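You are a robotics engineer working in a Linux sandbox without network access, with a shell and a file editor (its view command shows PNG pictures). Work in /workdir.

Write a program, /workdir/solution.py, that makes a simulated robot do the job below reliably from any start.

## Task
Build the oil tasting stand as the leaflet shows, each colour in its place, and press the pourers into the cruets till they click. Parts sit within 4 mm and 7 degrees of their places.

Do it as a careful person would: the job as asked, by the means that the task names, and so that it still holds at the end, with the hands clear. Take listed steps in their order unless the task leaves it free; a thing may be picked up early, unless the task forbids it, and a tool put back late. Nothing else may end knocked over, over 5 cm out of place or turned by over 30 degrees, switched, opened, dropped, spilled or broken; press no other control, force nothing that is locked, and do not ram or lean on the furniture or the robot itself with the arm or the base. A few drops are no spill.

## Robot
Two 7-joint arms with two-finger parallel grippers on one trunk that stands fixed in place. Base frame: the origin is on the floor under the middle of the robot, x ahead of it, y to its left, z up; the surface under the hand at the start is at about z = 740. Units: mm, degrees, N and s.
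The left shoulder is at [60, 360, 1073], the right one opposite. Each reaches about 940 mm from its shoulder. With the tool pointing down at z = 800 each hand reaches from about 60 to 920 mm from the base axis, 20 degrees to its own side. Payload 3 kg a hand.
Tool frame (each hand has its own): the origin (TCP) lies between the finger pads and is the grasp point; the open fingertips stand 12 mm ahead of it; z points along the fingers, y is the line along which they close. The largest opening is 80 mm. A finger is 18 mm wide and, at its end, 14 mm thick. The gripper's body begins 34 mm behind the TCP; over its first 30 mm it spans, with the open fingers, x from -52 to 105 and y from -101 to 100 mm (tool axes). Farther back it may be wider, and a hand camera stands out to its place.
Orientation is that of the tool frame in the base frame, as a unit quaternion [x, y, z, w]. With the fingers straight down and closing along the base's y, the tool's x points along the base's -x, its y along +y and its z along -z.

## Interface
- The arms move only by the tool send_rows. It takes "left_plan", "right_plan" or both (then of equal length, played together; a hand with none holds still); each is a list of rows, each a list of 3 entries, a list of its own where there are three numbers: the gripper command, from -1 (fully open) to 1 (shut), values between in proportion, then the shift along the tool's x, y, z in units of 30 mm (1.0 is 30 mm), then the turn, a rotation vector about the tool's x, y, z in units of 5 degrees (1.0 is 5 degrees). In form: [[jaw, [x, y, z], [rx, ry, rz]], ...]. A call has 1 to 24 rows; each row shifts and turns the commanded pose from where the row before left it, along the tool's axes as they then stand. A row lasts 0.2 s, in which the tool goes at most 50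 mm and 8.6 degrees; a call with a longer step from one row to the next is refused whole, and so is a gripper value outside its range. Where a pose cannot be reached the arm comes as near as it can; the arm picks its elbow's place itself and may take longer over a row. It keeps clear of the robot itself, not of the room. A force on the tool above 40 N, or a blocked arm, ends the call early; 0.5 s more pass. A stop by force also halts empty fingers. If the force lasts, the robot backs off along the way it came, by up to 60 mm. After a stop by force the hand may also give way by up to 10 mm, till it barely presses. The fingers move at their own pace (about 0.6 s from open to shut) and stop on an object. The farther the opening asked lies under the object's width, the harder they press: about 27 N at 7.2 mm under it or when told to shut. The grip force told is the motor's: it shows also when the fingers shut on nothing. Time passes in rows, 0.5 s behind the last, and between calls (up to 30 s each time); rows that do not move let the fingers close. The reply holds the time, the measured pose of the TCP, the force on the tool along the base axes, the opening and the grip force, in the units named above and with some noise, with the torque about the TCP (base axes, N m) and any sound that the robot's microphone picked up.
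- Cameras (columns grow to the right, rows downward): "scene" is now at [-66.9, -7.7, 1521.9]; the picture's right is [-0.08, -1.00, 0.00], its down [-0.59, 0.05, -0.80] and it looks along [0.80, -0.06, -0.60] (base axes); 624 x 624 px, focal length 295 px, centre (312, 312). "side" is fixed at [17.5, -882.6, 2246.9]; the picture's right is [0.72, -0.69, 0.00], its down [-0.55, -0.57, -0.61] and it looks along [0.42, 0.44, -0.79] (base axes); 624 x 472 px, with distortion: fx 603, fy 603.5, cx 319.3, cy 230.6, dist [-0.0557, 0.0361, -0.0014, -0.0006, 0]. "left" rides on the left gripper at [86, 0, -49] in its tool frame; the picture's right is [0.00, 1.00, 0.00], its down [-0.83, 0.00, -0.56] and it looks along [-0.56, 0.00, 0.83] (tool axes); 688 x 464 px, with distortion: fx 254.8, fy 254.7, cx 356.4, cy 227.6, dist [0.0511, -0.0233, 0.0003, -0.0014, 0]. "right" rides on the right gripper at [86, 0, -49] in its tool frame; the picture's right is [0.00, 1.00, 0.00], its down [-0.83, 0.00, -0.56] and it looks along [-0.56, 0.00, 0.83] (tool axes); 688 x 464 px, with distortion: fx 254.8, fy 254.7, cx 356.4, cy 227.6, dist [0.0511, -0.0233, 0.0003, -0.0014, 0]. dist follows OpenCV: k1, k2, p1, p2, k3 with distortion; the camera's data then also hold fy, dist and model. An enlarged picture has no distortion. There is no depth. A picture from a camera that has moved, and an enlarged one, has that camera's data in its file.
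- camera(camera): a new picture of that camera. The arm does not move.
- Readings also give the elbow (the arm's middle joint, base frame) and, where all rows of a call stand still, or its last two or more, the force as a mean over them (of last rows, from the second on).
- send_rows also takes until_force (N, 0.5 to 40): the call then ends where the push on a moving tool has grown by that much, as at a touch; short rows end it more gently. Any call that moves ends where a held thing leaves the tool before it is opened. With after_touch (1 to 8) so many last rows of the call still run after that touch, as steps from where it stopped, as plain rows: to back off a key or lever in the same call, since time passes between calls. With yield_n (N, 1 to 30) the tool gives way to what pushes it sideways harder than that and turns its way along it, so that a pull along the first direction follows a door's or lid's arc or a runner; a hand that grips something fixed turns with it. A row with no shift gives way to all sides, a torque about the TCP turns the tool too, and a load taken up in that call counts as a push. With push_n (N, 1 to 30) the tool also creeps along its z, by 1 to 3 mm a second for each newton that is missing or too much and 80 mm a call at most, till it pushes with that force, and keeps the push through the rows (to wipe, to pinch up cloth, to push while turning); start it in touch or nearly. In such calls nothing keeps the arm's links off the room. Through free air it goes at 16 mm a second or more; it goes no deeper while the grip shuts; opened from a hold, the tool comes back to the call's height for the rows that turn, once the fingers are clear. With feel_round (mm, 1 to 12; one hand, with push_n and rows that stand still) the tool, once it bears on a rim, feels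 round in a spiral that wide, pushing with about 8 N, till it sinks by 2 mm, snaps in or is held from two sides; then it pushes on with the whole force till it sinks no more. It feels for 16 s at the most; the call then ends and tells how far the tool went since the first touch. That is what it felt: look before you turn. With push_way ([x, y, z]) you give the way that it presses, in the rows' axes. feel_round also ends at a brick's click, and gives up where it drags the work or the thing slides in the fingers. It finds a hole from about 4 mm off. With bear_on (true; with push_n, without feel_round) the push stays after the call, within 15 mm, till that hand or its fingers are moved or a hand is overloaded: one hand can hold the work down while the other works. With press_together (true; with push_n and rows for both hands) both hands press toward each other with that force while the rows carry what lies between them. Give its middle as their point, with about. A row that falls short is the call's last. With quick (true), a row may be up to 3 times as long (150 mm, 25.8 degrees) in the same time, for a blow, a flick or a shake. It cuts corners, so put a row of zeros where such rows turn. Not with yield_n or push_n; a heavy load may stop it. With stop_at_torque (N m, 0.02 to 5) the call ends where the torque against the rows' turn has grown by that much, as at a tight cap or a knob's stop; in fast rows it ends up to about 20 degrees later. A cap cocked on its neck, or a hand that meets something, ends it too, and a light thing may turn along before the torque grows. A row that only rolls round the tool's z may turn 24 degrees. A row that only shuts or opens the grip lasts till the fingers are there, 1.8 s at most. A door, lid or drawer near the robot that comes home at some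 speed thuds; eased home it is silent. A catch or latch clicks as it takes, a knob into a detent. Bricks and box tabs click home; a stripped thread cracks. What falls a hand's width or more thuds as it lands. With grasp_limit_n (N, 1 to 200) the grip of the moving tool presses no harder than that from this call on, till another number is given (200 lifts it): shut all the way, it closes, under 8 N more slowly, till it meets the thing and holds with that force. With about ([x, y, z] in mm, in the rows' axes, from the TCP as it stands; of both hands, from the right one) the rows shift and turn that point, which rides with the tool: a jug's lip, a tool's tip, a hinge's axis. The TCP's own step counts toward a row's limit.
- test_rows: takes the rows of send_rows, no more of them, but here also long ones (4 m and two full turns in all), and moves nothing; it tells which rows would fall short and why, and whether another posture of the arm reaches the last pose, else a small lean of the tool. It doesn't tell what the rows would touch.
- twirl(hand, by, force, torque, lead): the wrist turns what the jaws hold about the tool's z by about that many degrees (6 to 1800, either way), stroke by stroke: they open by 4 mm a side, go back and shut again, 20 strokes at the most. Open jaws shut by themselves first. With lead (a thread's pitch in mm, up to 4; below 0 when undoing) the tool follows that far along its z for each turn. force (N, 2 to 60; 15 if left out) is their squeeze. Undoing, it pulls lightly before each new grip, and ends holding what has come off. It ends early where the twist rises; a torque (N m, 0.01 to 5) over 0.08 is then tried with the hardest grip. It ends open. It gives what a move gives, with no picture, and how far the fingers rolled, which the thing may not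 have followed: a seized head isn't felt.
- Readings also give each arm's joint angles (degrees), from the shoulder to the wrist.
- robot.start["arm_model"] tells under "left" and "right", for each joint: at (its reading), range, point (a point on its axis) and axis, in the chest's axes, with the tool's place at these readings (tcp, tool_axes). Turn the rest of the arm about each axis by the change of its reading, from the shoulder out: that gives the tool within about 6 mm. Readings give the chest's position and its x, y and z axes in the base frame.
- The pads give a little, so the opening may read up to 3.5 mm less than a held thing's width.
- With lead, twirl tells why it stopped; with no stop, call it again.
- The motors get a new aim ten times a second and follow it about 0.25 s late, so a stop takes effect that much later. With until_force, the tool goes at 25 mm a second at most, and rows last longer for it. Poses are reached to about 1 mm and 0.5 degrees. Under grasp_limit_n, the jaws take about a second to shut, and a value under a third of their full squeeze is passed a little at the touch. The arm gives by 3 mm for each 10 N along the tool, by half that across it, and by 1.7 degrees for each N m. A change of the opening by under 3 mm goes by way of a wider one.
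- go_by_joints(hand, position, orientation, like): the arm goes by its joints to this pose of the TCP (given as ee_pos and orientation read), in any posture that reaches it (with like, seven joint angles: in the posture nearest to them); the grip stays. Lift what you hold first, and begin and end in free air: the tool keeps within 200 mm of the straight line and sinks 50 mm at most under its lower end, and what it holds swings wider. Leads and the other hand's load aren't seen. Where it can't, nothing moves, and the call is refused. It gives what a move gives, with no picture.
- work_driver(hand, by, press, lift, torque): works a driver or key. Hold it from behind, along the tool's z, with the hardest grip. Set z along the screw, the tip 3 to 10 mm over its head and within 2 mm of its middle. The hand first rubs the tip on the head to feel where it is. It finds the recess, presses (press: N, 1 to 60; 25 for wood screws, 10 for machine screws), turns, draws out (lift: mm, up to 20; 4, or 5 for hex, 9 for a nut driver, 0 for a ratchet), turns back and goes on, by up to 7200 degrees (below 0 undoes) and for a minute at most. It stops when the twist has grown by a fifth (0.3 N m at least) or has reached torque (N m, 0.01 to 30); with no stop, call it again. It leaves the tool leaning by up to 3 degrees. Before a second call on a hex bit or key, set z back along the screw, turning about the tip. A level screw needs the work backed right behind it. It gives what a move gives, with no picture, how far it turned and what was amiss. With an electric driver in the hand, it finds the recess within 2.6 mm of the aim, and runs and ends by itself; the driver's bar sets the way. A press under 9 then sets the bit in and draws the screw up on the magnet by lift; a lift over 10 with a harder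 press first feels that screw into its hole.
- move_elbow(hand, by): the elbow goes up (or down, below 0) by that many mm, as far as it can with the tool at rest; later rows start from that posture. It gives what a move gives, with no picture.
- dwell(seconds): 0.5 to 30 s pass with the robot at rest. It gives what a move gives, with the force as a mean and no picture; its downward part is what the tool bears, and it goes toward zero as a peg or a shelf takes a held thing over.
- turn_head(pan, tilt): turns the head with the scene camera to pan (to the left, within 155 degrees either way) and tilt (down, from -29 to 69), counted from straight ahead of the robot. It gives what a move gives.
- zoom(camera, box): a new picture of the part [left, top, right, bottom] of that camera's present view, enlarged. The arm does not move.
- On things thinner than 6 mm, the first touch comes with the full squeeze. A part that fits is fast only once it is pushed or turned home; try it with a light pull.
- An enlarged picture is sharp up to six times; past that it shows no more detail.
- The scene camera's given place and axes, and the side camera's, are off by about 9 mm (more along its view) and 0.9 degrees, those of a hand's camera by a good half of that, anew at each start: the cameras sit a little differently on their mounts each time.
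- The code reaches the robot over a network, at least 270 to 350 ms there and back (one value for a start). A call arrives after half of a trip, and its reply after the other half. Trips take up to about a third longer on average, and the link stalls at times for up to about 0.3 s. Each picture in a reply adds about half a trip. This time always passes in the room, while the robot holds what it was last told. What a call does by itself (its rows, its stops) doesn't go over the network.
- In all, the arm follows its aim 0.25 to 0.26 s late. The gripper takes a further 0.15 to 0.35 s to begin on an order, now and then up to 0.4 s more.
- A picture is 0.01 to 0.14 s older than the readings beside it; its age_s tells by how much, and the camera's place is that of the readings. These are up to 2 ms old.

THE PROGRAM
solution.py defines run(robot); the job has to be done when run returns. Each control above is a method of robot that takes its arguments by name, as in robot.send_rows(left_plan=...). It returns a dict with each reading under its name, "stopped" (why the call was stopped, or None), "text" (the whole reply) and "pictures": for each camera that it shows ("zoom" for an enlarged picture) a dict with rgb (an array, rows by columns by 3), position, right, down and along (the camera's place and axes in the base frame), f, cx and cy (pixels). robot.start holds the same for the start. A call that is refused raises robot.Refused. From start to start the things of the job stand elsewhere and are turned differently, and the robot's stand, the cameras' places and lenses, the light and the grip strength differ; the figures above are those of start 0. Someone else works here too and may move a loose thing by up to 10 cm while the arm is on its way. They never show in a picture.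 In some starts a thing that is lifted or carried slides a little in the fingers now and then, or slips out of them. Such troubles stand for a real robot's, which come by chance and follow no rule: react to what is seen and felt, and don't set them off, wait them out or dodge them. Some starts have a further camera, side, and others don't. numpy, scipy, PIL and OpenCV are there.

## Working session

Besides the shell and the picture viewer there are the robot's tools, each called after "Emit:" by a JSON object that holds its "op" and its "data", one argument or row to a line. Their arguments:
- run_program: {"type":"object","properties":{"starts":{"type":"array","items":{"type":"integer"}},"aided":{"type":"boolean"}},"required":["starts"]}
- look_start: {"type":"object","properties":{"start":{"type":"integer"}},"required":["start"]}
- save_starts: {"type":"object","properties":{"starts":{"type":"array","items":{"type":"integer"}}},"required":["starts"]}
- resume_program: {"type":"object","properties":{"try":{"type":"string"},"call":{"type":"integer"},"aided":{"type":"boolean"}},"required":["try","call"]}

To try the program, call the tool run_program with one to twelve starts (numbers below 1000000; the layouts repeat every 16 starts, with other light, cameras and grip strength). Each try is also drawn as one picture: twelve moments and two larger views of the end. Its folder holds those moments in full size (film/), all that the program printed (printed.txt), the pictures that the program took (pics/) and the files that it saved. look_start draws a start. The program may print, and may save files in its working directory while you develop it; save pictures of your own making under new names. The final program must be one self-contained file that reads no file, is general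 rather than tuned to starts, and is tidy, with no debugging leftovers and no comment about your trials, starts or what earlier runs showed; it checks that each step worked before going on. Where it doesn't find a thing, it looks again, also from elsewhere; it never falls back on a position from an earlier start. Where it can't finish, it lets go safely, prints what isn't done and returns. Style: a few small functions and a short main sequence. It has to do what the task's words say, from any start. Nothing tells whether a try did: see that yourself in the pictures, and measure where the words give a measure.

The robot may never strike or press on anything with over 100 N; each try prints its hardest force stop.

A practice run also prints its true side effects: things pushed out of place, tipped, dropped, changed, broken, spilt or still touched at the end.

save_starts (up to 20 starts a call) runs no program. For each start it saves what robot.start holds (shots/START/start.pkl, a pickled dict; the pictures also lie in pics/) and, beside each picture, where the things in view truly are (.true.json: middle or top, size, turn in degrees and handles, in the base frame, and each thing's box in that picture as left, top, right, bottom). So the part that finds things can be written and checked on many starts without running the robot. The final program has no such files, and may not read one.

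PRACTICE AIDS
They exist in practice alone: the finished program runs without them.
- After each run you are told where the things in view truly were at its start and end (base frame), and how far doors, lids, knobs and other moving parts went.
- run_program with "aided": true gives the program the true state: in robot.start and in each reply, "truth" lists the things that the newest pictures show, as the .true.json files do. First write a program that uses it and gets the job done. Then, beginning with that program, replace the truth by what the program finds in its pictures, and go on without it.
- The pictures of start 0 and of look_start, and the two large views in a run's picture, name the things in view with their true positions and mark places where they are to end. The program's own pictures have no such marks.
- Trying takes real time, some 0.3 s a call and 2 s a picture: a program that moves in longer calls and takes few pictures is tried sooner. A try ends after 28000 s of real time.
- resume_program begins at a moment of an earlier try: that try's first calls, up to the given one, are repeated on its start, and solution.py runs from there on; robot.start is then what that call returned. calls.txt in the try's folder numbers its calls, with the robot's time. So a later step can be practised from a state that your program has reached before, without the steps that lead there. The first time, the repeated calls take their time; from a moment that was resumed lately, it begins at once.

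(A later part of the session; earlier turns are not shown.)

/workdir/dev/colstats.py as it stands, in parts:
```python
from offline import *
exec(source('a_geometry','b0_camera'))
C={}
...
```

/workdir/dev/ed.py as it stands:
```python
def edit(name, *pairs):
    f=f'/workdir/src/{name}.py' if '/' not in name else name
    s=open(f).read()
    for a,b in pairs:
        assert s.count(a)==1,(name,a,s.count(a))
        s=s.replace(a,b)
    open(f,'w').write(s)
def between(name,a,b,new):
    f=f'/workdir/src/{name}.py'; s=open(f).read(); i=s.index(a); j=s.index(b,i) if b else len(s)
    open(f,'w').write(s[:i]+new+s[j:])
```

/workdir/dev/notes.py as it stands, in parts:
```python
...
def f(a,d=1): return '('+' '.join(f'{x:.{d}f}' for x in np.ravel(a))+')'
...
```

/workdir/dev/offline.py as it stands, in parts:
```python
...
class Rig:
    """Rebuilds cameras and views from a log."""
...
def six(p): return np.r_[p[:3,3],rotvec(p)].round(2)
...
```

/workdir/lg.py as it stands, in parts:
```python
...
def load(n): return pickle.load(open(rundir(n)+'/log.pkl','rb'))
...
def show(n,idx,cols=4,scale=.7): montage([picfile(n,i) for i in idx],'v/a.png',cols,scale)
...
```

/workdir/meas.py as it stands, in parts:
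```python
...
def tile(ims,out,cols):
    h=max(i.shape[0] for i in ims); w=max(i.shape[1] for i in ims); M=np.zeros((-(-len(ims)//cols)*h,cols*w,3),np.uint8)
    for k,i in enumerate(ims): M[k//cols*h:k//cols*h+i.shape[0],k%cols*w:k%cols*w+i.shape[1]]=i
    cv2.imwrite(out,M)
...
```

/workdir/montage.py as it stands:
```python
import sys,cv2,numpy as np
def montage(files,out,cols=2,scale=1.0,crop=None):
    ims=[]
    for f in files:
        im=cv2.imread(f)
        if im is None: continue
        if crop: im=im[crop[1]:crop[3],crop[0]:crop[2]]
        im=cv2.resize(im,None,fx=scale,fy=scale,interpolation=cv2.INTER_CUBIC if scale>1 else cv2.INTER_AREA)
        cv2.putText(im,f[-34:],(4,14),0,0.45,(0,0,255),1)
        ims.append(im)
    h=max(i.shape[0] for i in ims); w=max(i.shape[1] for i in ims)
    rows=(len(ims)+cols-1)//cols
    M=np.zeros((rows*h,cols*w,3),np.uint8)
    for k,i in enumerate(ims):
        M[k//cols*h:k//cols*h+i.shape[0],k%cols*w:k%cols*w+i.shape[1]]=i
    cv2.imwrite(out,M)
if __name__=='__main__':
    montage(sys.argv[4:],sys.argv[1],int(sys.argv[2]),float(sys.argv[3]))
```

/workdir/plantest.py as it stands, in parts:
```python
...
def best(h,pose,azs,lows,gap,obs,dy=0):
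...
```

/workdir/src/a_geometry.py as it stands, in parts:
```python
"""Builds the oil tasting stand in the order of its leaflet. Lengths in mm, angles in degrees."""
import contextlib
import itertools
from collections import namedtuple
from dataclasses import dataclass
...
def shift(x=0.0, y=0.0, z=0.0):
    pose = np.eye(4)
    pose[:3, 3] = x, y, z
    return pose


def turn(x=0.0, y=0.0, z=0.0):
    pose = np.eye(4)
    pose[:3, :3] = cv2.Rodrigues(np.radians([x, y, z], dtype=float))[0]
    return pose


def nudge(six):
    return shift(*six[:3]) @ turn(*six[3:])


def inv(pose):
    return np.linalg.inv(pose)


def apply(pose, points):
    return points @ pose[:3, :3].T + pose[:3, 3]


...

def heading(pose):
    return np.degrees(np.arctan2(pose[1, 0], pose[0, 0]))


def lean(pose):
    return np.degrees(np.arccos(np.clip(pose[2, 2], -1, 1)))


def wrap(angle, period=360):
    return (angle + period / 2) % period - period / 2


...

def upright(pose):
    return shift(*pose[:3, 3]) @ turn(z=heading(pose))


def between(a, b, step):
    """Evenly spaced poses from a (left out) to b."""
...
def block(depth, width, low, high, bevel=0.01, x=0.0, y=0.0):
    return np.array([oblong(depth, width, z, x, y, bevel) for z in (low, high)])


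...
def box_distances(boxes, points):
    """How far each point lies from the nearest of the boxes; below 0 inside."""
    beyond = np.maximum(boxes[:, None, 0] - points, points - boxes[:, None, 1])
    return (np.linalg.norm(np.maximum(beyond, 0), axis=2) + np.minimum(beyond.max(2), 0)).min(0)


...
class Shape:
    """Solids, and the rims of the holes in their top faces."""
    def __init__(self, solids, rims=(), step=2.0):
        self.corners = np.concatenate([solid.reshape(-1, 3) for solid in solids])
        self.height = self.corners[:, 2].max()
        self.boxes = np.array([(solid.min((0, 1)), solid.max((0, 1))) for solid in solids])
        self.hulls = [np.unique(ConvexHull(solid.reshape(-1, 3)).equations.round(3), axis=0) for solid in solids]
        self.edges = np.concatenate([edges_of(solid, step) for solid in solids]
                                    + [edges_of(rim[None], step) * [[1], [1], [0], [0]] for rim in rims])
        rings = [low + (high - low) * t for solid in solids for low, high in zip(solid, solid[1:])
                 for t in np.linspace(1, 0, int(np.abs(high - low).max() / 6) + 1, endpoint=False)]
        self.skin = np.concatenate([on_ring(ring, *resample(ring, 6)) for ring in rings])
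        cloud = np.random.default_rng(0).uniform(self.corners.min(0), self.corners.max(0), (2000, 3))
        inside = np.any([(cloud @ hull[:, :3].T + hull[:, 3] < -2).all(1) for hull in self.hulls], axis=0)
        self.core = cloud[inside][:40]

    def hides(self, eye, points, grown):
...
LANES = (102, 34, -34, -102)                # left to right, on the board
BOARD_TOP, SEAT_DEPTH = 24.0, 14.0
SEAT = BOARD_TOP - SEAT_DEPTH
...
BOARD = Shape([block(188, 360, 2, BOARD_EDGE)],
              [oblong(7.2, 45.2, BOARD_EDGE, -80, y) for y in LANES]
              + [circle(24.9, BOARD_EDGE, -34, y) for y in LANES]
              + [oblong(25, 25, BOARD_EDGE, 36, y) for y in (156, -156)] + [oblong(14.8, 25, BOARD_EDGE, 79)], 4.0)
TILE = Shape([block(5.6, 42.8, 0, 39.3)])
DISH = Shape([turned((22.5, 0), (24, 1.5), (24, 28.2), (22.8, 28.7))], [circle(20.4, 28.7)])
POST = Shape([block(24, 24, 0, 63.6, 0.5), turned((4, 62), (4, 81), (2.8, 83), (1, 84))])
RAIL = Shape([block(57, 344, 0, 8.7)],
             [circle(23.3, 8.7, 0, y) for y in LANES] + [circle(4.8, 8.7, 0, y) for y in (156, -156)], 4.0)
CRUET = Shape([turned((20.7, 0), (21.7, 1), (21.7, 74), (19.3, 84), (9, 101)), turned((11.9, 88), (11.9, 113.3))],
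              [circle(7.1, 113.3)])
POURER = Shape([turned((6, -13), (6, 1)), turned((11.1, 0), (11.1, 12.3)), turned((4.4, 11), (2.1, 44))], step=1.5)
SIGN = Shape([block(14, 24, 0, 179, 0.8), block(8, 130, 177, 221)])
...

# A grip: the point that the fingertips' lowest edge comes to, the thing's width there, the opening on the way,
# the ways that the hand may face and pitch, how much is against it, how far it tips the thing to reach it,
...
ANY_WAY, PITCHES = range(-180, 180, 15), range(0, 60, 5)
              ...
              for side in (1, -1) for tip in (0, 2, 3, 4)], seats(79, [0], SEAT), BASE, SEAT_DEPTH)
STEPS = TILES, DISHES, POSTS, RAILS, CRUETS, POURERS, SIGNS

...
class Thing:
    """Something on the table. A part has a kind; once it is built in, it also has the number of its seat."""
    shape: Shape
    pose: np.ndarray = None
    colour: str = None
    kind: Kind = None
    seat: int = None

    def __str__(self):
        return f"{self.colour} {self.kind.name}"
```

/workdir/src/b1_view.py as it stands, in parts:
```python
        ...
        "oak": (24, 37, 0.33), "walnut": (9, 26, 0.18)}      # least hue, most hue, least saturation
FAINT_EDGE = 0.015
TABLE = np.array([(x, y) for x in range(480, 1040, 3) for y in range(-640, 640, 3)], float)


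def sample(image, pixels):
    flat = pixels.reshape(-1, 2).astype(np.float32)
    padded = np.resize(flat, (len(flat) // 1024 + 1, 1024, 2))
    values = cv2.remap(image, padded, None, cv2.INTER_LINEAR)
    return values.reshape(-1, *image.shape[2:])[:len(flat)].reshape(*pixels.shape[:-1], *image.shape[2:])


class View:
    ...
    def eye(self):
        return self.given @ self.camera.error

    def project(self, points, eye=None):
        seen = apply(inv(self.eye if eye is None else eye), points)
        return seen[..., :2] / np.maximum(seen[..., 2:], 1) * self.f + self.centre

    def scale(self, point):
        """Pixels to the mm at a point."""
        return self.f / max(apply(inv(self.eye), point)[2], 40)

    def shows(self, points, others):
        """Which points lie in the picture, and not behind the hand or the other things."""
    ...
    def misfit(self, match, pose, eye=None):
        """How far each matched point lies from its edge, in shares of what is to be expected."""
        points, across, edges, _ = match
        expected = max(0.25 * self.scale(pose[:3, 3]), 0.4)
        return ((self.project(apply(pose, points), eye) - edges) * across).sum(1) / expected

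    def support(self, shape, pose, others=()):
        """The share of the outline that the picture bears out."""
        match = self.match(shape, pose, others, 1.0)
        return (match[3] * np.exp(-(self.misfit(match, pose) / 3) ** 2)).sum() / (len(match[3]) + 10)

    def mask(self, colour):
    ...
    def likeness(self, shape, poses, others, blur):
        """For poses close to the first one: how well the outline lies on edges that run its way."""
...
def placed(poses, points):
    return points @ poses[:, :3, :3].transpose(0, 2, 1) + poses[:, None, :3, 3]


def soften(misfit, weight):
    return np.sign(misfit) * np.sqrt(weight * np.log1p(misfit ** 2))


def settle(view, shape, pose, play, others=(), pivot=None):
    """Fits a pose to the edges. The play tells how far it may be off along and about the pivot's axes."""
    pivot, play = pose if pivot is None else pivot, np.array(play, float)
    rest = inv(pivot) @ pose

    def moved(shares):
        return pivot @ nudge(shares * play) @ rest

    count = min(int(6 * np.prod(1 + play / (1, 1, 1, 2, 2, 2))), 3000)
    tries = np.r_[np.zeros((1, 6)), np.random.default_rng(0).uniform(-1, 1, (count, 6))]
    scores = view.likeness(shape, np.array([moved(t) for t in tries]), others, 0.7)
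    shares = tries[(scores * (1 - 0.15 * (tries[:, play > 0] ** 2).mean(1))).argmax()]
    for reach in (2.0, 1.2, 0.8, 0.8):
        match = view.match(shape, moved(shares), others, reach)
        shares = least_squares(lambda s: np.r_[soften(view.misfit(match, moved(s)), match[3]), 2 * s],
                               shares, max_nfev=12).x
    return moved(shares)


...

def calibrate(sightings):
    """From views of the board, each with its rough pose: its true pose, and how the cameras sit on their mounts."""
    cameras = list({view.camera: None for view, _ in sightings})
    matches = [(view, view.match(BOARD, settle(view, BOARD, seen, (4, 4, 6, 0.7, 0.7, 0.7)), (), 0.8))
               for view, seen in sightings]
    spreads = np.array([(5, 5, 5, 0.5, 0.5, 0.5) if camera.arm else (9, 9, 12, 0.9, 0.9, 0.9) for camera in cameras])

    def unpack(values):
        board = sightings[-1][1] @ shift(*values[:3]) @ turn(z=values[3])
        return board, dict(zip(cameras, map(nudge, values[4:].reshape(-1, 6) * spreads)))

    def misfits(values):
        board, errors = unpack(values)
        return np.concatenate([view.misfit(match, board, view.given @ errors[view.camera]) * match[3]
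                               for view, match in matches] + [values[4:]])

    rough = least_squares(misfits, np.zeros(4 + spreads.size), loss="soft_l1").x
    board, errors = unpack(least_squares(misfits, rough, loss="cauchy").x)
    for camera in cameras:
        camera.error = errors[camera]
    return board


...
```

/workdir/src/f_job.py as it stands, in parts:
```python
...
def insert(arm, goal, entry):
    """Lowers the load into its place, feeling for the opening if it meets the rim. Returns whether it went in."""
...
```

```bash
cd /workdir; cp -r src runs/src_013; cd dev; python3 - <<'E'
from ed import *
edit('a_geometry',
('''def heading(pose):
    return np.degrees(np.arctan2(pose[1, 0], pose[0, 0]))
''','''def heading(pose):
    """Which way a pose faces, told by its y axis, which stays level when it tips over."""
    return np.degrees(np.arctan2(-pose[0, 1], pose[1, 1]))
'''),
('''def upright(pose):
    return shift(*pose[:3, 3]) @ turn(z=heading(pose))


''',''),
('''        self.core = cloud[inside][:40]
''','''        self.core, self.middle = cloud[inside][:40], (self.corners.min(0) + self.corners.max(0)) / 2

    def lowest(self, pose):
        return (self.corners @ pose[2, :3]).min() + pose[2, 3]

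    def resting(self, pose, level):
        """The pose, raised or lowered till the shape rests on the level."""
        return shift(z=level - self.lowest(pose)) @ pose
'''),
('import contextlib\n','import contextlib\nimport functools\n'))
between('a_geometry','# A grip: the point','STEPS = TILES','''ANY_WAY, UPRIGHT, LYING = range(-180, 180, 15), np.eye(4), turn(y=90)


@dataclass(eq=False)
class Grip:
    """A way to hold a part that stands, or that lies with its top ahead."""
    at: tuple                               # where the fingertips' lowest edge comes to
    width: float                            # the part's width there
    opening: float                          # the fingers' opening on their way to it
    azimuths: tuple = (0,)                  # the ways that the hand may face
    spins: tuple = (0,)                     # by how much the part may be turned about its axis when it is put
    pitches: tuple = range(0, 60, 5)
    cost: float = 0                         # how much is against this grip
    tip: float = 0                          # how far it tips the part to reach it
    firm: bool = True                       # whether it will do for building the part in
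    lying: bool = False


@dataclass(eq=False)
class Kind:
    """A kind of part."""
    name: str
    shape: Shape
    seats: list                             # its places on the board
    grips: list = ()
    falls: list = ()                        # the attitudes in which it may end when it drops
    rests: list = ()                        # those in which it may be set aside
    colour: str = None                      # None: that of its lane
    yaws: range = None                      # how it may be turned as it stands ready; None: it is round
    stands: float = 0                       # how high it stands ready
    rack: Shape = None                      # and in what
    host: "Kind" = None                     # what takes it in at its seat
    entry: float = SEAT_DEPTH               # and how deep


def seats(x, ys, z):
    return [shift(x, y, z) for y in ys]


def attitudes(tilts, rolls=(0,), yaws=ANY_WAY):
    return [turn(z=yaw) @ turn(x=roll) @ turn(y=tilt) for tilt in tilts for roll in rolls for yaw in yaws]


def lying_grips(at, width, opening, spins=(0,)):
    """One that stands a fallen part up again, and one that only moves it."""
    return [Grip(at, width, opening, (0,), spins, (-30, -25, -20), lying=True),
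            Grip(at, width, opening, (0, 180), pitches=range(-15, 31, 15), firm=False, lying=True)]


LAID_DOWN = attitudes([90], yaws=ANY_WAY[::2])
BASE = Kind("board", BOARD, [UPRIGHT], colour="walnut", yaws=range(-21, 22, 3))
TILES = Kind("tile", TILE, seats(-80, LANES, SEAT),
             [Grip((0, 0, 19), 44, 58), Grip((0, 0, 26), 44, 54, cost=2), *lying_grips((34, 0, -4), 44, 56),
              Grip((20, 0, -4), 40, 54, (90, -90), pitches=range(-15, 31, 15), firm=False, lying=True)],
             attitudes((0, 15, 30, 50, 70, 90), (-25, 0, 25)), LAID_DOWN,
             yaws=range(-45, 46, 15), stands=5, rack=Shape([block(54, 58, -5, 12)]), host=BASE)
DISHES = Kind("dish", DISH, seats(-34, LANES, SEAT),
              [Grip((0, 0, 17), 47, 66, ANY_WAY, ANY_WAY), Grip((0, 0, 17), 47, 55, ANY_WAY, ANY_WAY, cost=3),
               *lying_grips((22, 0, -6), 47, 62)],
              [UPRIGHT, *attitudes((15, 30, 50, 70, 90))],
              [UPRIGHT, *attitudes([20], yaws=ANY_WAY[::2]), *LAID_DOWN], host=BASE)
POSTS = Kind("post", POST, seats(36, (156, -156), SEAT),
             [Grip((0, 0, 42), 24, 44, (0, 90, -90)), Grip((0, 0, 68), 8, 28, ANY_WAY, cost=2, firm=False),
              *lying_grips((50, 0, -6), 24, 44, (0, 90, -90))],
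             attitudes((0, 20, 45, 70, 90, 110), (-30, 0, 30)), attitudes([0], yaws=(0, 20, -20)) + LAID_DOWN,
             "oak", range(-45, 45, 10), host=BASE)
RAILS = Kind("rail", RAIL, seats(36, [0], SEAT + 65.5),
             [Grip((0, 0, 2), 22, 44), Grip((0, -68, 2), 22, 44, cost=4)],
             attitudes(range(-30, 31, 15), range(-15, 16, 5), range(-20, 21, 4)), [],
             "oak", range(-16, 17, 2), 12, host=BASE, entry=20)
CRUETS = Kind("cruet", CRUET, seats(36, LANES, BOARD_TOP),
              [Grip((0, 0, 99), 24, 46, ANY_WAY, ANY_WAY), *lying_grips((102, 0, -6), 24, 46, ANY_WAY)],
              [UPRIGHT, *attitudes(range(15, 120, 15))], [UPRIGHT, *LAID_DOWN], host=RAILS, entry=60)
POURERS = Kind("pourer", POURER, seats(36, LANES, BOARD_TOP + 115),
               [Grip((0, 0, 3), 22, 40, ANY_WAY, ANY_WAY), *lying_grips((11, 0, -6), 22, 40, ANY_WAY)],
               [UPRIGHT, *attitudes((25, 50, 75, 90, 105))], LAID_DOWN,
               "steel", None, 18, Shape([block(36, 36, -18, -2)]), CRUETS, 13)
SIGNS = Kind("sign", SIGN, seats(79, [0], SEAT),
             [Grip((0, side * 10, 190), 8, 38, [side * 90], pitches=range(-25, 10, 5), cost=2 * tip, tip=tip)
              for side in (1, -1) for tip in (0, 2, 3, 4)] + lying_grips((150, 0, -6), 24, 44),
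             attitudes((0, 10, 80, 90, 100), yaws=range(0, 360, 8)), LAID_DOWN,
             "slate", range(-45, 46, 15), 5, Shape([block(44, 54, -5, 20)]), BASE)
''')
edit('a_geometry',('''    seat: int = None

''','''    seat: int = None
    home: np.ndarray = None                 # where it stood at first
    last: np.ndarray = None                 # where it was before it went missing

    def lose(self):
        self.pose, self.last = None, self.pose

'''))
E
grep -n "upright(" /workdir/src/*.py; cd /workdir; rm -f v/a.png; export OMP_NUM_THREADS=1; python3 - <<'E'
import sys; sys.path.insert(0,'.')
from lg import *
L=load((13,200)); Z=[i for i,l in enumerate(L) if l[0]=='zoom']; print(Z[-6:]); show((13,200),Z[-4:]+[Z[8],Z[11]],3,.8)
E
```

```text
[415, 417, 419, 427, 429, 436]
```

View /workdir/v/a.png

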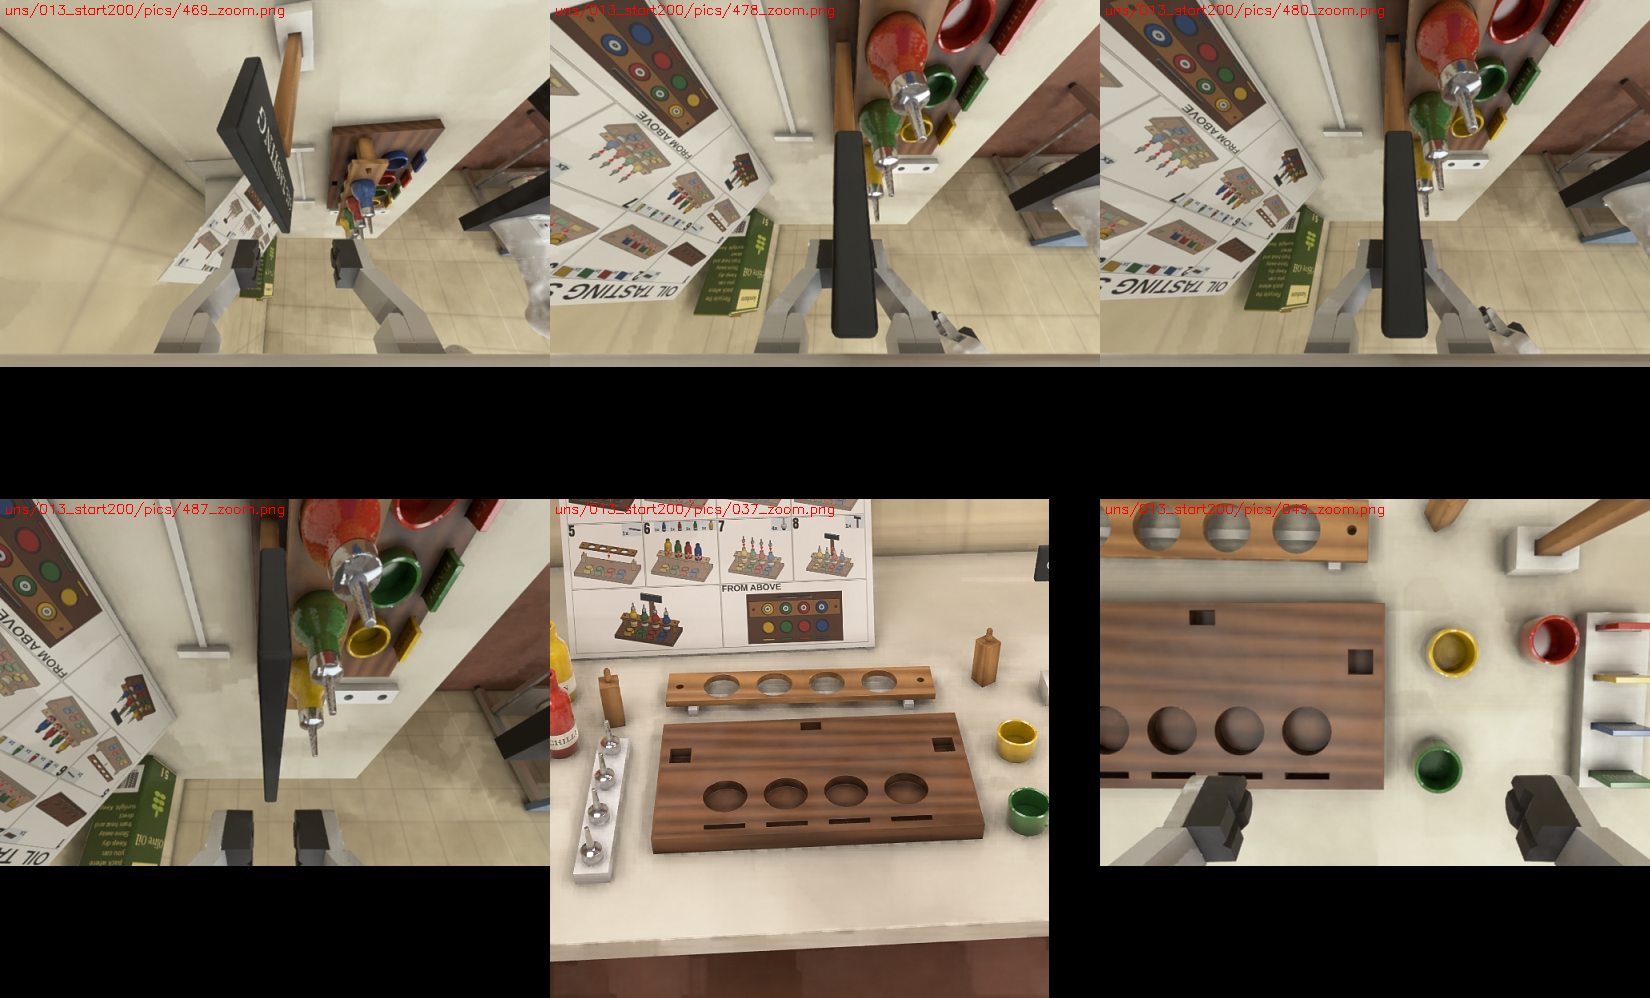

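```bash
cd /workdir/dev; python3 - <<'E'
from ed import *
edit('a_geometry',('''    home: np.ndarray = None                 # where it stood at first
''',''),
('''def wrap(angle''','''def fallen(pose):
    return lean(pose) > 1


def wrap(angle'''))
between('b1_view','def settle(','def calibrate(','''def best(scored):
    return max(scored, key=lambda one: one[0], default=(0.0, None))


def settle(view, shape, pose, play, others=(), pivot=None):
    """Fits a pose to the edges. The play tells how far it may be off along and about the pivot's axes."""
    pivot, play = pose if pivot is None else pivot, np.array(play, float)
    rest, level = inv(pivot) @ pose, shape.lowest(pose)

    def moved(shares):
        new = pivot @ nudge(shares * play) @ rest
        return new if play[2] else shape.resting(new, level)

    count = min(int(6 * np.prod(1 + play / (1, 1, 1, 2, 2, 2))), 3000)
    tries = np.r_[np.zeros((1, 6)), np.random.default_rng(0).uniform(-1, 1, (count, 6))]
    scores = view.likeness(shape, np.array([moved(t) for t in tries]), others, 0.7)
    shares = tries[(scores * (1 - 0.15 * (tries[:, play > 0] ** 2).mean(1))).argmax()]
    for reach in (2.0, 1.2, 0.8, 0.8):
        match = view.match(shape, moved(shares), others, reach)
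        shares = least_squares(lambda s: np.r_[soften(view.misfit(match, moved(s)), match[3]), 2 * s],
                               shares, max_nfev=12).x
    return moved(shares)


def likeliest(view, shape, cases, others=(), pivot=None):
    """Settles each case, a pose with its play and the doubt in it. Returns the best support, and that fit."""
    fits = [(settle(view, shape, pose, play, others, pivot), doubt) for pose, play, doubt in cases]
    return best((view.support(shape, fit, others) - doubt, fit) for fit, doubt in fits)


def racked(kind, pose):
    return [Thing(kind.rack, pose)] if kind.rack and not fallen(pose) else []


def around(pose, radius):
    return TABLE[np.linalg.norm(TABLE - pose[:2, 3], axis=1) < radius]


def showing(views, shape, pose, others):
    """The views that show a shape, weighted by how well; in all the weights come to nearly 1."""
    shares = {view: view.shows(apply(pose, shape.core), others).mean() for view in views}
    worths = {view: share * min(view.scale(pose[:3, 3]), 2 if view.hand else 0.7)
              for view, share in shares.items() if share > 0.2}
    return {view: worth / (sum(worths.values()) + 0.05) for view, worth in worths.items()}


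def colour_masks(views, colour, others):
    """Where each view shows a colour that the other things do not account for."""
    masks = {view: view.mask(colour) for view in views}
    for view, twin in itertools.product(views, others):
        for box in twin.shape.boxes if twin.colour == colour else []:
            corners = apply(twin.pose, np.array(list(itertools.product(*box.T))))
            cv2.fillConvexPoly(masks[view], cv2.convexHull(view.project(corners).astype(np.int32)), 0)
    return masks


def guesses(masks, kind, stances, area, others):
    """The few poses, of all stances at all spots of the area, that would best explain the pictures."""
    shape, scored = kind.shape, {}
    blobs = {view: cv2.dilate(mask, np.ones((7, 7))) for view, mask in masks.items()}

    @functools.cache
    def coloured_spots(z):
        spots = np.c_[area, np.full(len(area), z)]
        spots = spots[sum(sample(blob, view.project(spots)) for view, blob in blobs.items()) > 0]
        for other in others:
            spots = spots[box_distances(other.shape.boxes, apply(inv(other.pose), spots)) > 0]
        return spots[:, :2]

    for stance in stances:
        middle = apply(stance, shape.middle)
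        spots = coloured_spots(round(middle[2] / 3) * 3)
        poses = np.tile(stance, (len(spots), 1, 1))
        poses[:, :2, 3] += spots - middle[:2]
        covers = {view: sample(mask, view.project(placed(poses, shape.core))).mean(1) for view, mask in masks.items()}
        most = np.max(list(covers.values()), axis=0)
        patches = np.where(most > 0.3, (spots // 40) @ (100, 1), 0)
        for patch in np.unique(patches[patches > 0]):
            near = np.flatnonzero(patches == patch)
            near = near[np.argsort(-most[near])]
            beside, scores = [*others, *racked(kind, poses[near[0]])], np.zeros(len(near))
            for view, weight in showing(masks, shape, poses[near[0]], beside).items():
                scores += weight * view.likeness(shape, poses[near], beside, 1.3) * covers[view][near] ** 0.5
            scored[scores.max()] = poses[near[scores.argmax()]]
    return [scored[score] for score in sorted(scored, reverse=True)[:6]]


def by_its_print(view, pose):
    """A fallen tile's pose with its printed face up and its top at the edge that the print is near."""
    def ink(variant):
        return np.sqrt(sample(view.slopes, view.project(apply(variant, TILE_PRINT)))[:, :2].sum(1)).mean()

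    middle = shift(*TILE.middle)
    return max((pose @ middle @ turn(x=by) @ inv(middle) for by in (0, 90, 180, 270)), key=ink)


def fitted(view, kind, pose, others, play):
    """The pose of a part that stands or lies near the given one, fitted to a view."""
    if not fallen(pose):
        return settle(view, kind.shape, pose, (play, play, 0, 0, 0, kind.yaws.step * play / 6 if kind.yaws else 0), others)
    swing = min(1000 / np.ptp(kind.shape.corners, axis=0).max(), 10)
    for z, share in ((0, 1), (5, 0.4)):
        pivot = shift(*apply(pose, kind.shape.middle)) @ turn(z=heading(pose))
        turns = np.array((swing if kind.yaws else 0, swing, swing)) * share
        cases = [(pose, (play, play, 0, *turns), 0), (pose, (play, play, z, *turns), 0.08)]
        pose = likeliest(view, kind.shape, cases[:1 + (z > 0)], others, pivot)[1]
        if kind is TILES and lean(pose) > 40 and not z:
            pose = by_its_print(view, pose)
    return pose


def judge(masks, kind, pose, others, play=3.0):
    """How plainly the pictures show a part near a pose, by its edges and its colour, and where exactly."""
    beside, fits = [*others, *racked(kind, pose)], [(0.0, pose)]
    for view, weight in showing(masks, kind.shape, pose, beside).items():
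        fit = fitted(view, kind, pose, beside, play)
        core = apply(fit, kind.shape.core)
        filled = sample(masks[view], view.project(core))[view.shows(core, beside)]
        fits.append((weight * view.support(kind.shape, fit, beside) * min(2 * filled.sum() / (len(filled) + 1), 1), fit))
    return sum(quality for quality, _ in fits), best(fits)[1]


def find(masks, kind, stances, area, others=()):
    """How plainly the pictures show a part in one of the stances, somewhere in the area, and its pose."""
    return best(judge(masks, kind, pose, others) for pose in guesses(masks, kind, stances, area, others))


def sight_board(view, levels, yaws, area):
    """The board's pose as a view has it whose camera may sit well off its given place, and the support for it."""
    stances = [shift(z=level) @ turn(z=yaw) for level in levels for yaw in yaws]
    poses = guesses({view: view.mask(BASE.colour)}, BASE, stances, area, ())
    return likeliest(view, BOARD, [(pose, (4, 4, 6, 0.7, 0.7, 0.7), 0) for pose in poses])


''')
edit('b1_view',('''FAINT_EDGE = 0.015
''','''FAINT_EDGE = 0.015
TILE_PRINT = np.array([(-3, y, z) for y in range(-16, 17) for z in range(23, 31)], float)
'''),
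('''    matches = [(view, view.match(BOARD, settle(view, BOARD, seen, (4, 4, 6, 0.7, 0.7, 0.7)), (), 0.8))
               for view, seen in sightings]
''','''    matches = [(view, view.match(BOARD, seen, (), 0.8)) for view, seen in sightings]
'''),
('''        board = sightings[-1][1] @ shift(*values[:3]) @ turn(z=values[3])
''','''        board = shift(*sightings[-1][1][:3, 3] + values[:3]) @ turn(z=heading(sightings[-1][1]) + values[3])
'''))
E
cd /workdir; cat > dev/t_cal3.py <<'E'
from notes import *
def recal(n):
    r=Rig(n); L=r.L; idx=[i for i,l in enumerate(L) if l[0]=='zoom'][:7]
    V=[r.view(i) for i in idx]; t0=time.time()
    q,rough=sight_board(V[0],740+np.arange(-36,37,12),BASE.yaws,TABLE); S=[(V[0],rough)]; Q=[q]; t1=time.time()
    for v in V[1:]:
        q,p=sight_board(v,740+np.arange(-24,25,6),heading(rough)+np.arange(-2,2.1,2),around(rough,60)); S.append((v,p)); Q.append(q)
    t2=time.time(); b=calibrate(S)
    print(n[1],f(Q,2),f([v.support(BOARD,b) for v in V],2),f(six(b)[[0,1,2,5]]),*[k[0]+f(six(c.error)) for k,c in r.cams.items()],round(t1-t0),round(t2-t1),flush=True)
if __name__=='__main__':
    for s in sys.argv[2:]: recal((int(sys.argv[1]),int(s)))
E
export OMP_NUM_THREADS=1 OPENBLAS_NUM_THREADS=1; (python3 dev/t_cal3.py 13 142 133 200 201 130 128 129 135 > /tmp/p1.txt 2>&1 & python3 dev/t_cal3.py 12 100 101 102 103 104 105 106 107 > /tmp/p2.txt 2>&1; wait); cat /tmp/p1.txt /tmp/p2.txt
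```

```text
142 (0.75 0.91 0.94 0.87 0.88 0.93 0.83) (0.75 0.89 0.94 0.86 0.87 0.92 0.83) (718.7 -50.2 740.0 0.2) l(0.8 -3.7 0.7 -0.3 0.2 0.1) r(3.3 -0.3 -18.3 -0.0 -0.0 -0.2) s(3.5 2.4 7.1 -0.1 -0.7 1.1) 23 11
133 (0.78 0.86 0.92 0.90 0.90 0.93 0.93) (0.78 0.85 0.91 0.90 0.89 0.93 0.93) (718.4 -50.2 740.9 -0.1) l(-3.4 -1.8 3.5 -0.1 0.2 -0.2) r(-2.4 0.6 -4.6 -0.2 0.5 -0.5) s(-10.6 4.5 13.3 -0.8 0.1 -0.4) 19 8
200 (0.79 0.91 0.93 0.85 0.90 0.93 0.85) (0.79 0.90 0.92 0.85 0.88 0.92 0.86) (718.3 -50.2 740.9 -0.1) l(-5.4 5.1 -6.7 0.1 0.1 0.2) r(-1.9 0.8 -2.5 0.2 -0.3 0.3) s(6.1 2.9 7.4 0.3 0.1 0.4) 17 8
201 (0.80 0.85 0.91 0.88 0.90 0.94 0.88) (0.80 0.84 0.91 0.88 0.89 0.93 0.90) (719.1 -49.9 740.0 0.3) l(-0.7 -0.0 7.3 0.4 0.0 -0.2) r(-0.7 8.3 -0.1 0.6 0.1 0.0) s(21.4 3.0 -7.2 -0.4 -0.5 -0.3) 16 9
130 (0.80 0.90 0.93 0.86 0.86 0.91 0.80) (0.80 0.87 0.93 0.86 0.81 0.89 0.81) (719.6 -50.4 739.3 0.2) l(-1.4 0.4 9.7 -0.1 0.4 -0.4) r(-0.2 6.5 5.2 0.3 0.2 -0.5) s(1.8 2.1 -16.0 0.6 -0.6 -0.9) 15 8
128 (0.81 0.88 0.93 0.83 0.92 0.94 0.85) (0.81 0.87 0.91 0.81 0.91 0.94 0.85) (718.6 -50.3 740.4 0.2) l(-0.7 -2.4 -12.8 -0.1 0.5 -0.1) r(2.2 0.2 -7.9 -0.5 0.3 -0.3) s(1.9 -2.7 -2.1 -0.1 0.0 -0.2) 15 8
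129 (0.78 0.92 0.94 0.84 0.90 0.93 0.83) (0.78 0.90 0.94 0.83 0.89 0.92 0.82) (719.5 -51.1 739.2 -0.2) l(-0.1 1.3 7.6 0.3 -0.3 0.3) r(-3.4 -1.5 -2.9 0.2 -0.6 0.3) s(1.4 7.6 11.3 1.3 0.4 -0.2) 15 9
135 (0.81 0.87 0.92 0.83 0.89 0.93 0.84) (0.81 0.84 0.91 0.82 0.88 0.92 0.82) (719.3 -49.7 739.4 -0.1) l(-1.0 2.6 -2.9 -0.2 0.1 0.5) r(5.5 -3.4 -3.4 0.5 0.4 -0.0) s(-2.9 4.0 -6.4 0.4 0.8 0.3) 16 8
100 (0.75 0.90 0.94 0.84 0.90 0.94 0.84) (0.75 0.87 0.92 0.83 0.89 0.92 0.83) (718.7 -50.4 740.4 -0.1) l(2.3 -2.5 -0.1 0.3 -0.5 0.4) r(3.3 5.2 3.2 -0.1 0.3 0.1) s(1.5 7.0 -15.3 0.3 -0.4 0.6) 22 11
101 (0.79 0.92 0.93 0.84 0.92 0.93 0.85) (0.79 0.88 0.91 0.83 0.90 0.93 0.84) (719.4 -50.2 739.4 0.1) l(-4.3 0.2 7.7 -0.1 0.1 -0.6) r(7.9 3.3 16.0 0.1 0.2 0.3) s(5.0 0.4 13.6 0.4 -0.3 0.3) 17 8
102 (0.80 0.88 0.93 0.85 0.89 0.93 0.83) (0.80 0.87 0.93 0.85 0.88 0.93 0.84) (719.5 -49.9 739.3 0.0) l(-1.3 0.4 4.9 0.6 0.4 0.0) r(-1.8 2.4 -12.8 0.3 0.4 -0.4) s(2.3 -0.8 3.0 -0.3 -0.2 -0.0) 16 8
103 (0.76 0.93 0.91 0.83 0.93 0.93 0.81) (0.76 0.93 0.90 0.82 0.92 0.93 0.81) (719.4 -50.5 739.6 0.1) l(4.4 0.8 6.3 -0.4 -0.3 -0.5) r(-2.2 -1.4 -6.3 0.3 -0.0 0.0) s(-0.2 -7.3 15.1 1.0 0.5 0.6) 14 9
104 (0.76 0.87 0.92 0.82 0.93 0.95 0.87) (0.76 0.87 0.92 0.81 0.93 0.95 0.87) (719.8 -50.5 739.3 -0.0) l(3.6 -2.8 9.6 -0.2 0.5 0.0) r(2.2 -0.3 -2.1 -0.1 -0.5 -0.1) s(-5.6 -0.1 11.5 -0.2 1.3 -0.1) 15 8
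105 (0.80 0.93 0.95 0.93 0.85 0.90 0.90) (0.81 0.90 0.94 0.93 0.83 0.88 0.89) (719.3 -50.8 739.0 0.1) l(-2.6 -1.0 -0.7 0.4 0.1 -0.4) r(2.6 3.0 -0.2 0.3 -0.3 0.4) s(6.6 11.1 -7.6 -0.6 -0.0 -0.5) 17 7
106 (0.78 0.85 0.90 0.89 0.83 0.88 0.88) (0.78 0.83 0.88 0.88 0.82 0.87 0.88) (718.2 -49.8 740.6 0.1) l(3.2 -2.4 9.8 0.0 0.1 0.1) r(-3.2 0.2 4.2 0.4 -0.7 -0.2) s(-5.6 0.8 -9.4 -1.0 0.2 -0.1) 16 8
107 (0.80 0.90 0.93 0.91 0.83 0.90 0.90) (0.80 0.88 0.93 0.92 0.83 0.89 0.89) (719.8 -50.7 739.4 0.1) l(0.6 1.3 -3.3 -0.1 -0.3 -0.4) r(-6.0 -2.7 -7.2 0.5 -0.1 -0.5) s(2.7 2.9 -7.3 -0.5 0.4 0.5) 17 8
```

```bash
cd /workdir; ls -la . src dev runs | head -120; wc -l src/*.py
```

```text
.:
total 156
drwxr-xr-x 10 agent agent  4096 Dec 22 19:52 .
drwxr-xr-x 22 root  root   4096 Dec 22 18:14 ..
drwxr-xr-x  2 agent agent  4096 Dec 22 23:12 __pycache__
-rw-r--r--  1 agent agent   559 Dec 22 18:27 ba0.pkl
-rw-r--r--  1 agent agent  4112 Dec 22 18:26 ba0.py
-rw-r--r--  1 agent agent  4221 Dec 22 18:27 ba1.py
-rwxr-xr-x  1 agent agent   159 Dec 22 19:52 build.sh
-rw-r--r--  1 agent agent  1959 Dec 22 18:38 colours.py
drwxr-xr-x  2 agent agent  4096 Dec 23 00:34 dev
-rw-r--r--  1 agent agent  1568 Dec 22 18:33 dims.py
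-rw-r--r--  1 agent agent  2191 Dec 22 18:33 explib.py
-rw-r--r--  1 agent agent  1843 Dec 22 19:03 lg.py
-rw-r--r--  1 agent agent  2675 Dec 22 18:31 meas.py
-rw-r--r--  1 agent agent   782 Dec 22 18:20 montage.py
drwxr-xr-x  2 agent agent  4096 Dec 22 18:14 pics
-rw-r--r--  1 agent agent  2030 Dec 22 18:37 plantest.py
drwxr-xr-x 43 agent agent  4096 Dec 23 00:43 runs
drwxr-xr-x 26 agent agent  4096 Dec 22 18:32 shots
-rw-r--r--  1 agent agent   325 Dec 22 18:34 showlog.py
-rw-r--r--  1 agent agent 59272 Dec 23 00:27 solution.py
drwxr-xr-x  2 agent agent  4096 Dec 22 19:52 src
drwxr-xr-x  3 agent agent  4096 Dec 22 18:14 start0
drwxr-xr-x  2 agent agent  4096 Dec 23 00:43 v

dev:
total 188
drwxr-xr-x  2 agent agent  4096 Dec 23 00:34 .
drwxr-xr-x 10 agent agent  4096 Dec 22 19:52 ..
-rw-r--r--  1 agent agent 10406 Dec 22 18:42 aided.py
-rw-r--r--  1 agent agent   953 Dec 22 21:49 cal_1.pkl
-rw-r--r--  1 agent agent   953 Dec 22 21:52 cal_12.pkl
-rw-r--r--  1 agent agent   953 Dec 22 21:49 cal_18.pkl
-rw-r--r--  1 agent agent   953 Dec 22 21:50 cal_21.pkl
-rw-r--r--  1 agent agent   953 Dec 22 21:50 cal_3.pkl
-rw-r--r--  1 agent agent   953 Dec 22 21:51 cal_41.pkl
-rw-r--r--  1 agent agent   953 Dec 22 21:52 cal_46.pkl
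-rw-r--r--  1 agent agent   953 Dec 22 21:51 cal_7.pkl
-rw-r--r--  1 agent agent  1811 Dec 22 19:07 colstats.py
-rw-r--r--  1 agent agent   390 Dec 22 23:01 ed.py
-rw-r--r--  1 agent agent  1874 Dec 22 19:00 exp1.py
-rw-r--r--  1 agent agent  1029 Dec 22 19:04 exp2.py
-rw-r--r--  1 agent agent  1050 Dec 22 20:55 exp3.py
-rw-r--r--  1 agent agent  2134 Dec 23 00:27 exp4.py
-rw-r--r--  1 agent agent  4347 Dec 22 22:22 notes.py
-rw-r--r--  1 agent agent  3068 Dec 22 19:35 offline.py
-rw-r--r--  1 agent agent  1863 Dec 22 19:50 record.py
-rw-r--r--  1 agent agent  1224 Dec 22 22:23 t_aim.py
-rw-r--r--  1 agent agent  1615 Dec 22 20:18 t_bias.py
-rw-r--r--  1 agent agent  1229 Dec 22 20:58 t_bias2.py
-rw-r--r--  1 agent agent  1002 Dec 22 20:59 t_bias3.py
-rw-r--r--  1 agent agent   389 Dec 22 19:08 t_cal.py
-rw-r--r--  1 agent agent  1388 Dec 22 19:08 t_cal2.py
-rw-r--r--  1 agent agent   707 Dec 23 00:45 t_cal3.py
-rw-r--r--  1 agent agent   827 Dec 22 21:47 t_cruet.py
-rw-r--r--  1 agent agent  2142 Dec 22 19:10 t_dims.py
-rw-r--r--  1 agent agent  3029 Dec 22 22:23 t_dims2.py
-rw-r--r--  1 agent agent   870 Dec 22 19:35 t_false.py
-rw-r--r--  1 agent agent   955 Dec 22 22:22 t_hold.py
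-rw-r--r--  1 agent agent   271 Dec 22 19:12 t_leaf.py
-rw-r--r--  1 agent agent   856 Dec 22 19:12 t_leaf2.py
-rw-r--r--  1 agent agent   458 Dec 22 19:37 t_mask.py
-rw-r--r--  1 agent agent  1313 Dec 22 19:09 t_parts.py
-rw-r--r--  1 agent agent  3019 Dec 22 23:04 t_plan.py
-rw-r--r--  1 agent agent   760 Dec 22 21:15 t_pre.py
-rw-r--r--  1 agent agent   676 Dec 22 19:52 t_sign.py
-rw-r--r--  1 agent agent   791 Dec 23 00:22 t_slips.py
-rw-r--r--  1 agent agent   972 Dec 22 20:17 t_small.py
-rw-r--r--  1 agent agent  1282 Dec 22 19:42 t_survey.py
-rw-r--r--  1 agent agent   774 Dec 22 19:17 t_track.py
-rw-r--r--  1 agent agent  1719 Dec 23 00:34 t_wrist.py

runs:
total 228
drwxr-xr-x 43 agent agent  4096 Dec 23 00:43 .
drwxr-xr-x 10 agent agent  4096 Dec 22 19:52 ..
drwxr-xr-x  4 agent agent  4096 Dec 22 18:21 002_start0
drwxr-xr-x  4 agent agent  4096 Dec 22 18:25 003_start0
drwxr-xr-x  4 agent agent  4096 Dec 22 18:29 004_start0
drwxr-xr-x  4 agent agent  4096 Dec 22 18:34 006_start0
drwxr-xr-x  4 agent agent  4096 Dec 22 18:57 007_start0
drwxr-xr-x  4 agent agent  4096 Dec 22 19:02 008_start0
drwxr-xr-x  4 agent agent  4096 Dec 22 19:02 008_start16
drwxr-xr-x  4 agent agent  4096 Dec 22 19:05 009_start1
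drwxr-xr-x  4 agent agent  4096 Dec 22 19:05 009_start12
drwxr-xr-x  4 agent agent  4096 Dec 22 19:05 009_start18
drwxr-xr-x  4 agent agent  4096 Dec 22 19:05 009_start21
drwxr-xr-x  4 agent agent  4096 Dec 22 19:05 009_start3
drwxr-xr-x  4 agent agent  4096 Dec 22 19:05 009_start41
drwxr-xr-x  4 agent agent  4096 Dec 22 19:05 009_start46
drwxr-xr-x  4 agent agent  4096 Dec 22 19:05 009_start7
drwxr-xr-x  4 agent agent  4096 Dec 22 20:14 010_start0
drwxr-xr-x  4 agent agent  4096 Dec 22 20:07 010_start17
drwxr-xr-x  4 agent agent  4096 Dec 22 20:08 010_start35
drwxr-xr-x  4 agent agent  4096 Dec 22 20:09 010_start52
drwxr-xr-x  4 agent agent  4096 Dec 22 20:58 011_start0
drwxr-xr-x  4 agent agent  4096 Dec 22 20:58 011_start17
drwxr-xr-x  4 agent agent  4096 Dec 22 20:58 011_start35
drwxr-xr-x  4 agent agent  4096 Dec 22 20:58 011_start52
drwxr-xr-x  4 agent agent  4096 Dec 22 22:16 012_start100
drwxr-xr-x  4 agent agent  4096 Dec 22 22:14 012_start101
drwxr-xr-x  4 agent agent  4096 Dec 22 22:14 012_start102
drwxr-xr-x  4 agent agent  4096 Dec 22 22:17 012_start103
drwxr-xr-x  4 agent agent  4096 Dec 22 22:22 012_start104
drwxr-xr-x  4 agent agent  4096 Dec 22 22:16 012_start105
drwxr-xr-x  4 agent agent  4096 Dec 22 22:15 012_start106
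drwxr-xr-x  4 agent agent  4096 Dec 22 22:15 012_start107
drwxr-xr-x  4 agent agent  4096 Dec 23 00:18 013_start128
drwxr-xr-x  4 agent agent  4096 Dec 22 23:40 013_start129
drwxr-xr-x  4 agent agent  4096 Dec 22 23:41 013_start130
drwxr-xr-x  4 agent agent  4096 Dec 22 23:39 013_start133
drwxr-xr-x  4 agent agent  4096 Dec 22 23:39 013_start135
drwxr-xr-x  4 agent agent  4096 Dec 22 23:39 013_start142
drwxr-xr-x  4 agent agent  4096 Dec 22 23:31 013_start200
drwxr-xr-x  4 agent agent  4096 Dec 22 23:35 013_start201
drwxr-xr-x  4 agent agent  4096 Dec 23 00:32 014_start0
-rw-r--r--  1 agent agent 53673 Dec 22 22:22 keep_012.py
drwxr-xr-x  2 agent agent  4096 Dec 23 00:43 src_013

  322 src/a_geometry.py
   32 src/b0_camera.py
  303 src/b1_view.py
   78 src/c_plan.py
   75 src/d_arm.py
  166 src/e_bench.py
  289 src/f_job.py
 1265 total
```

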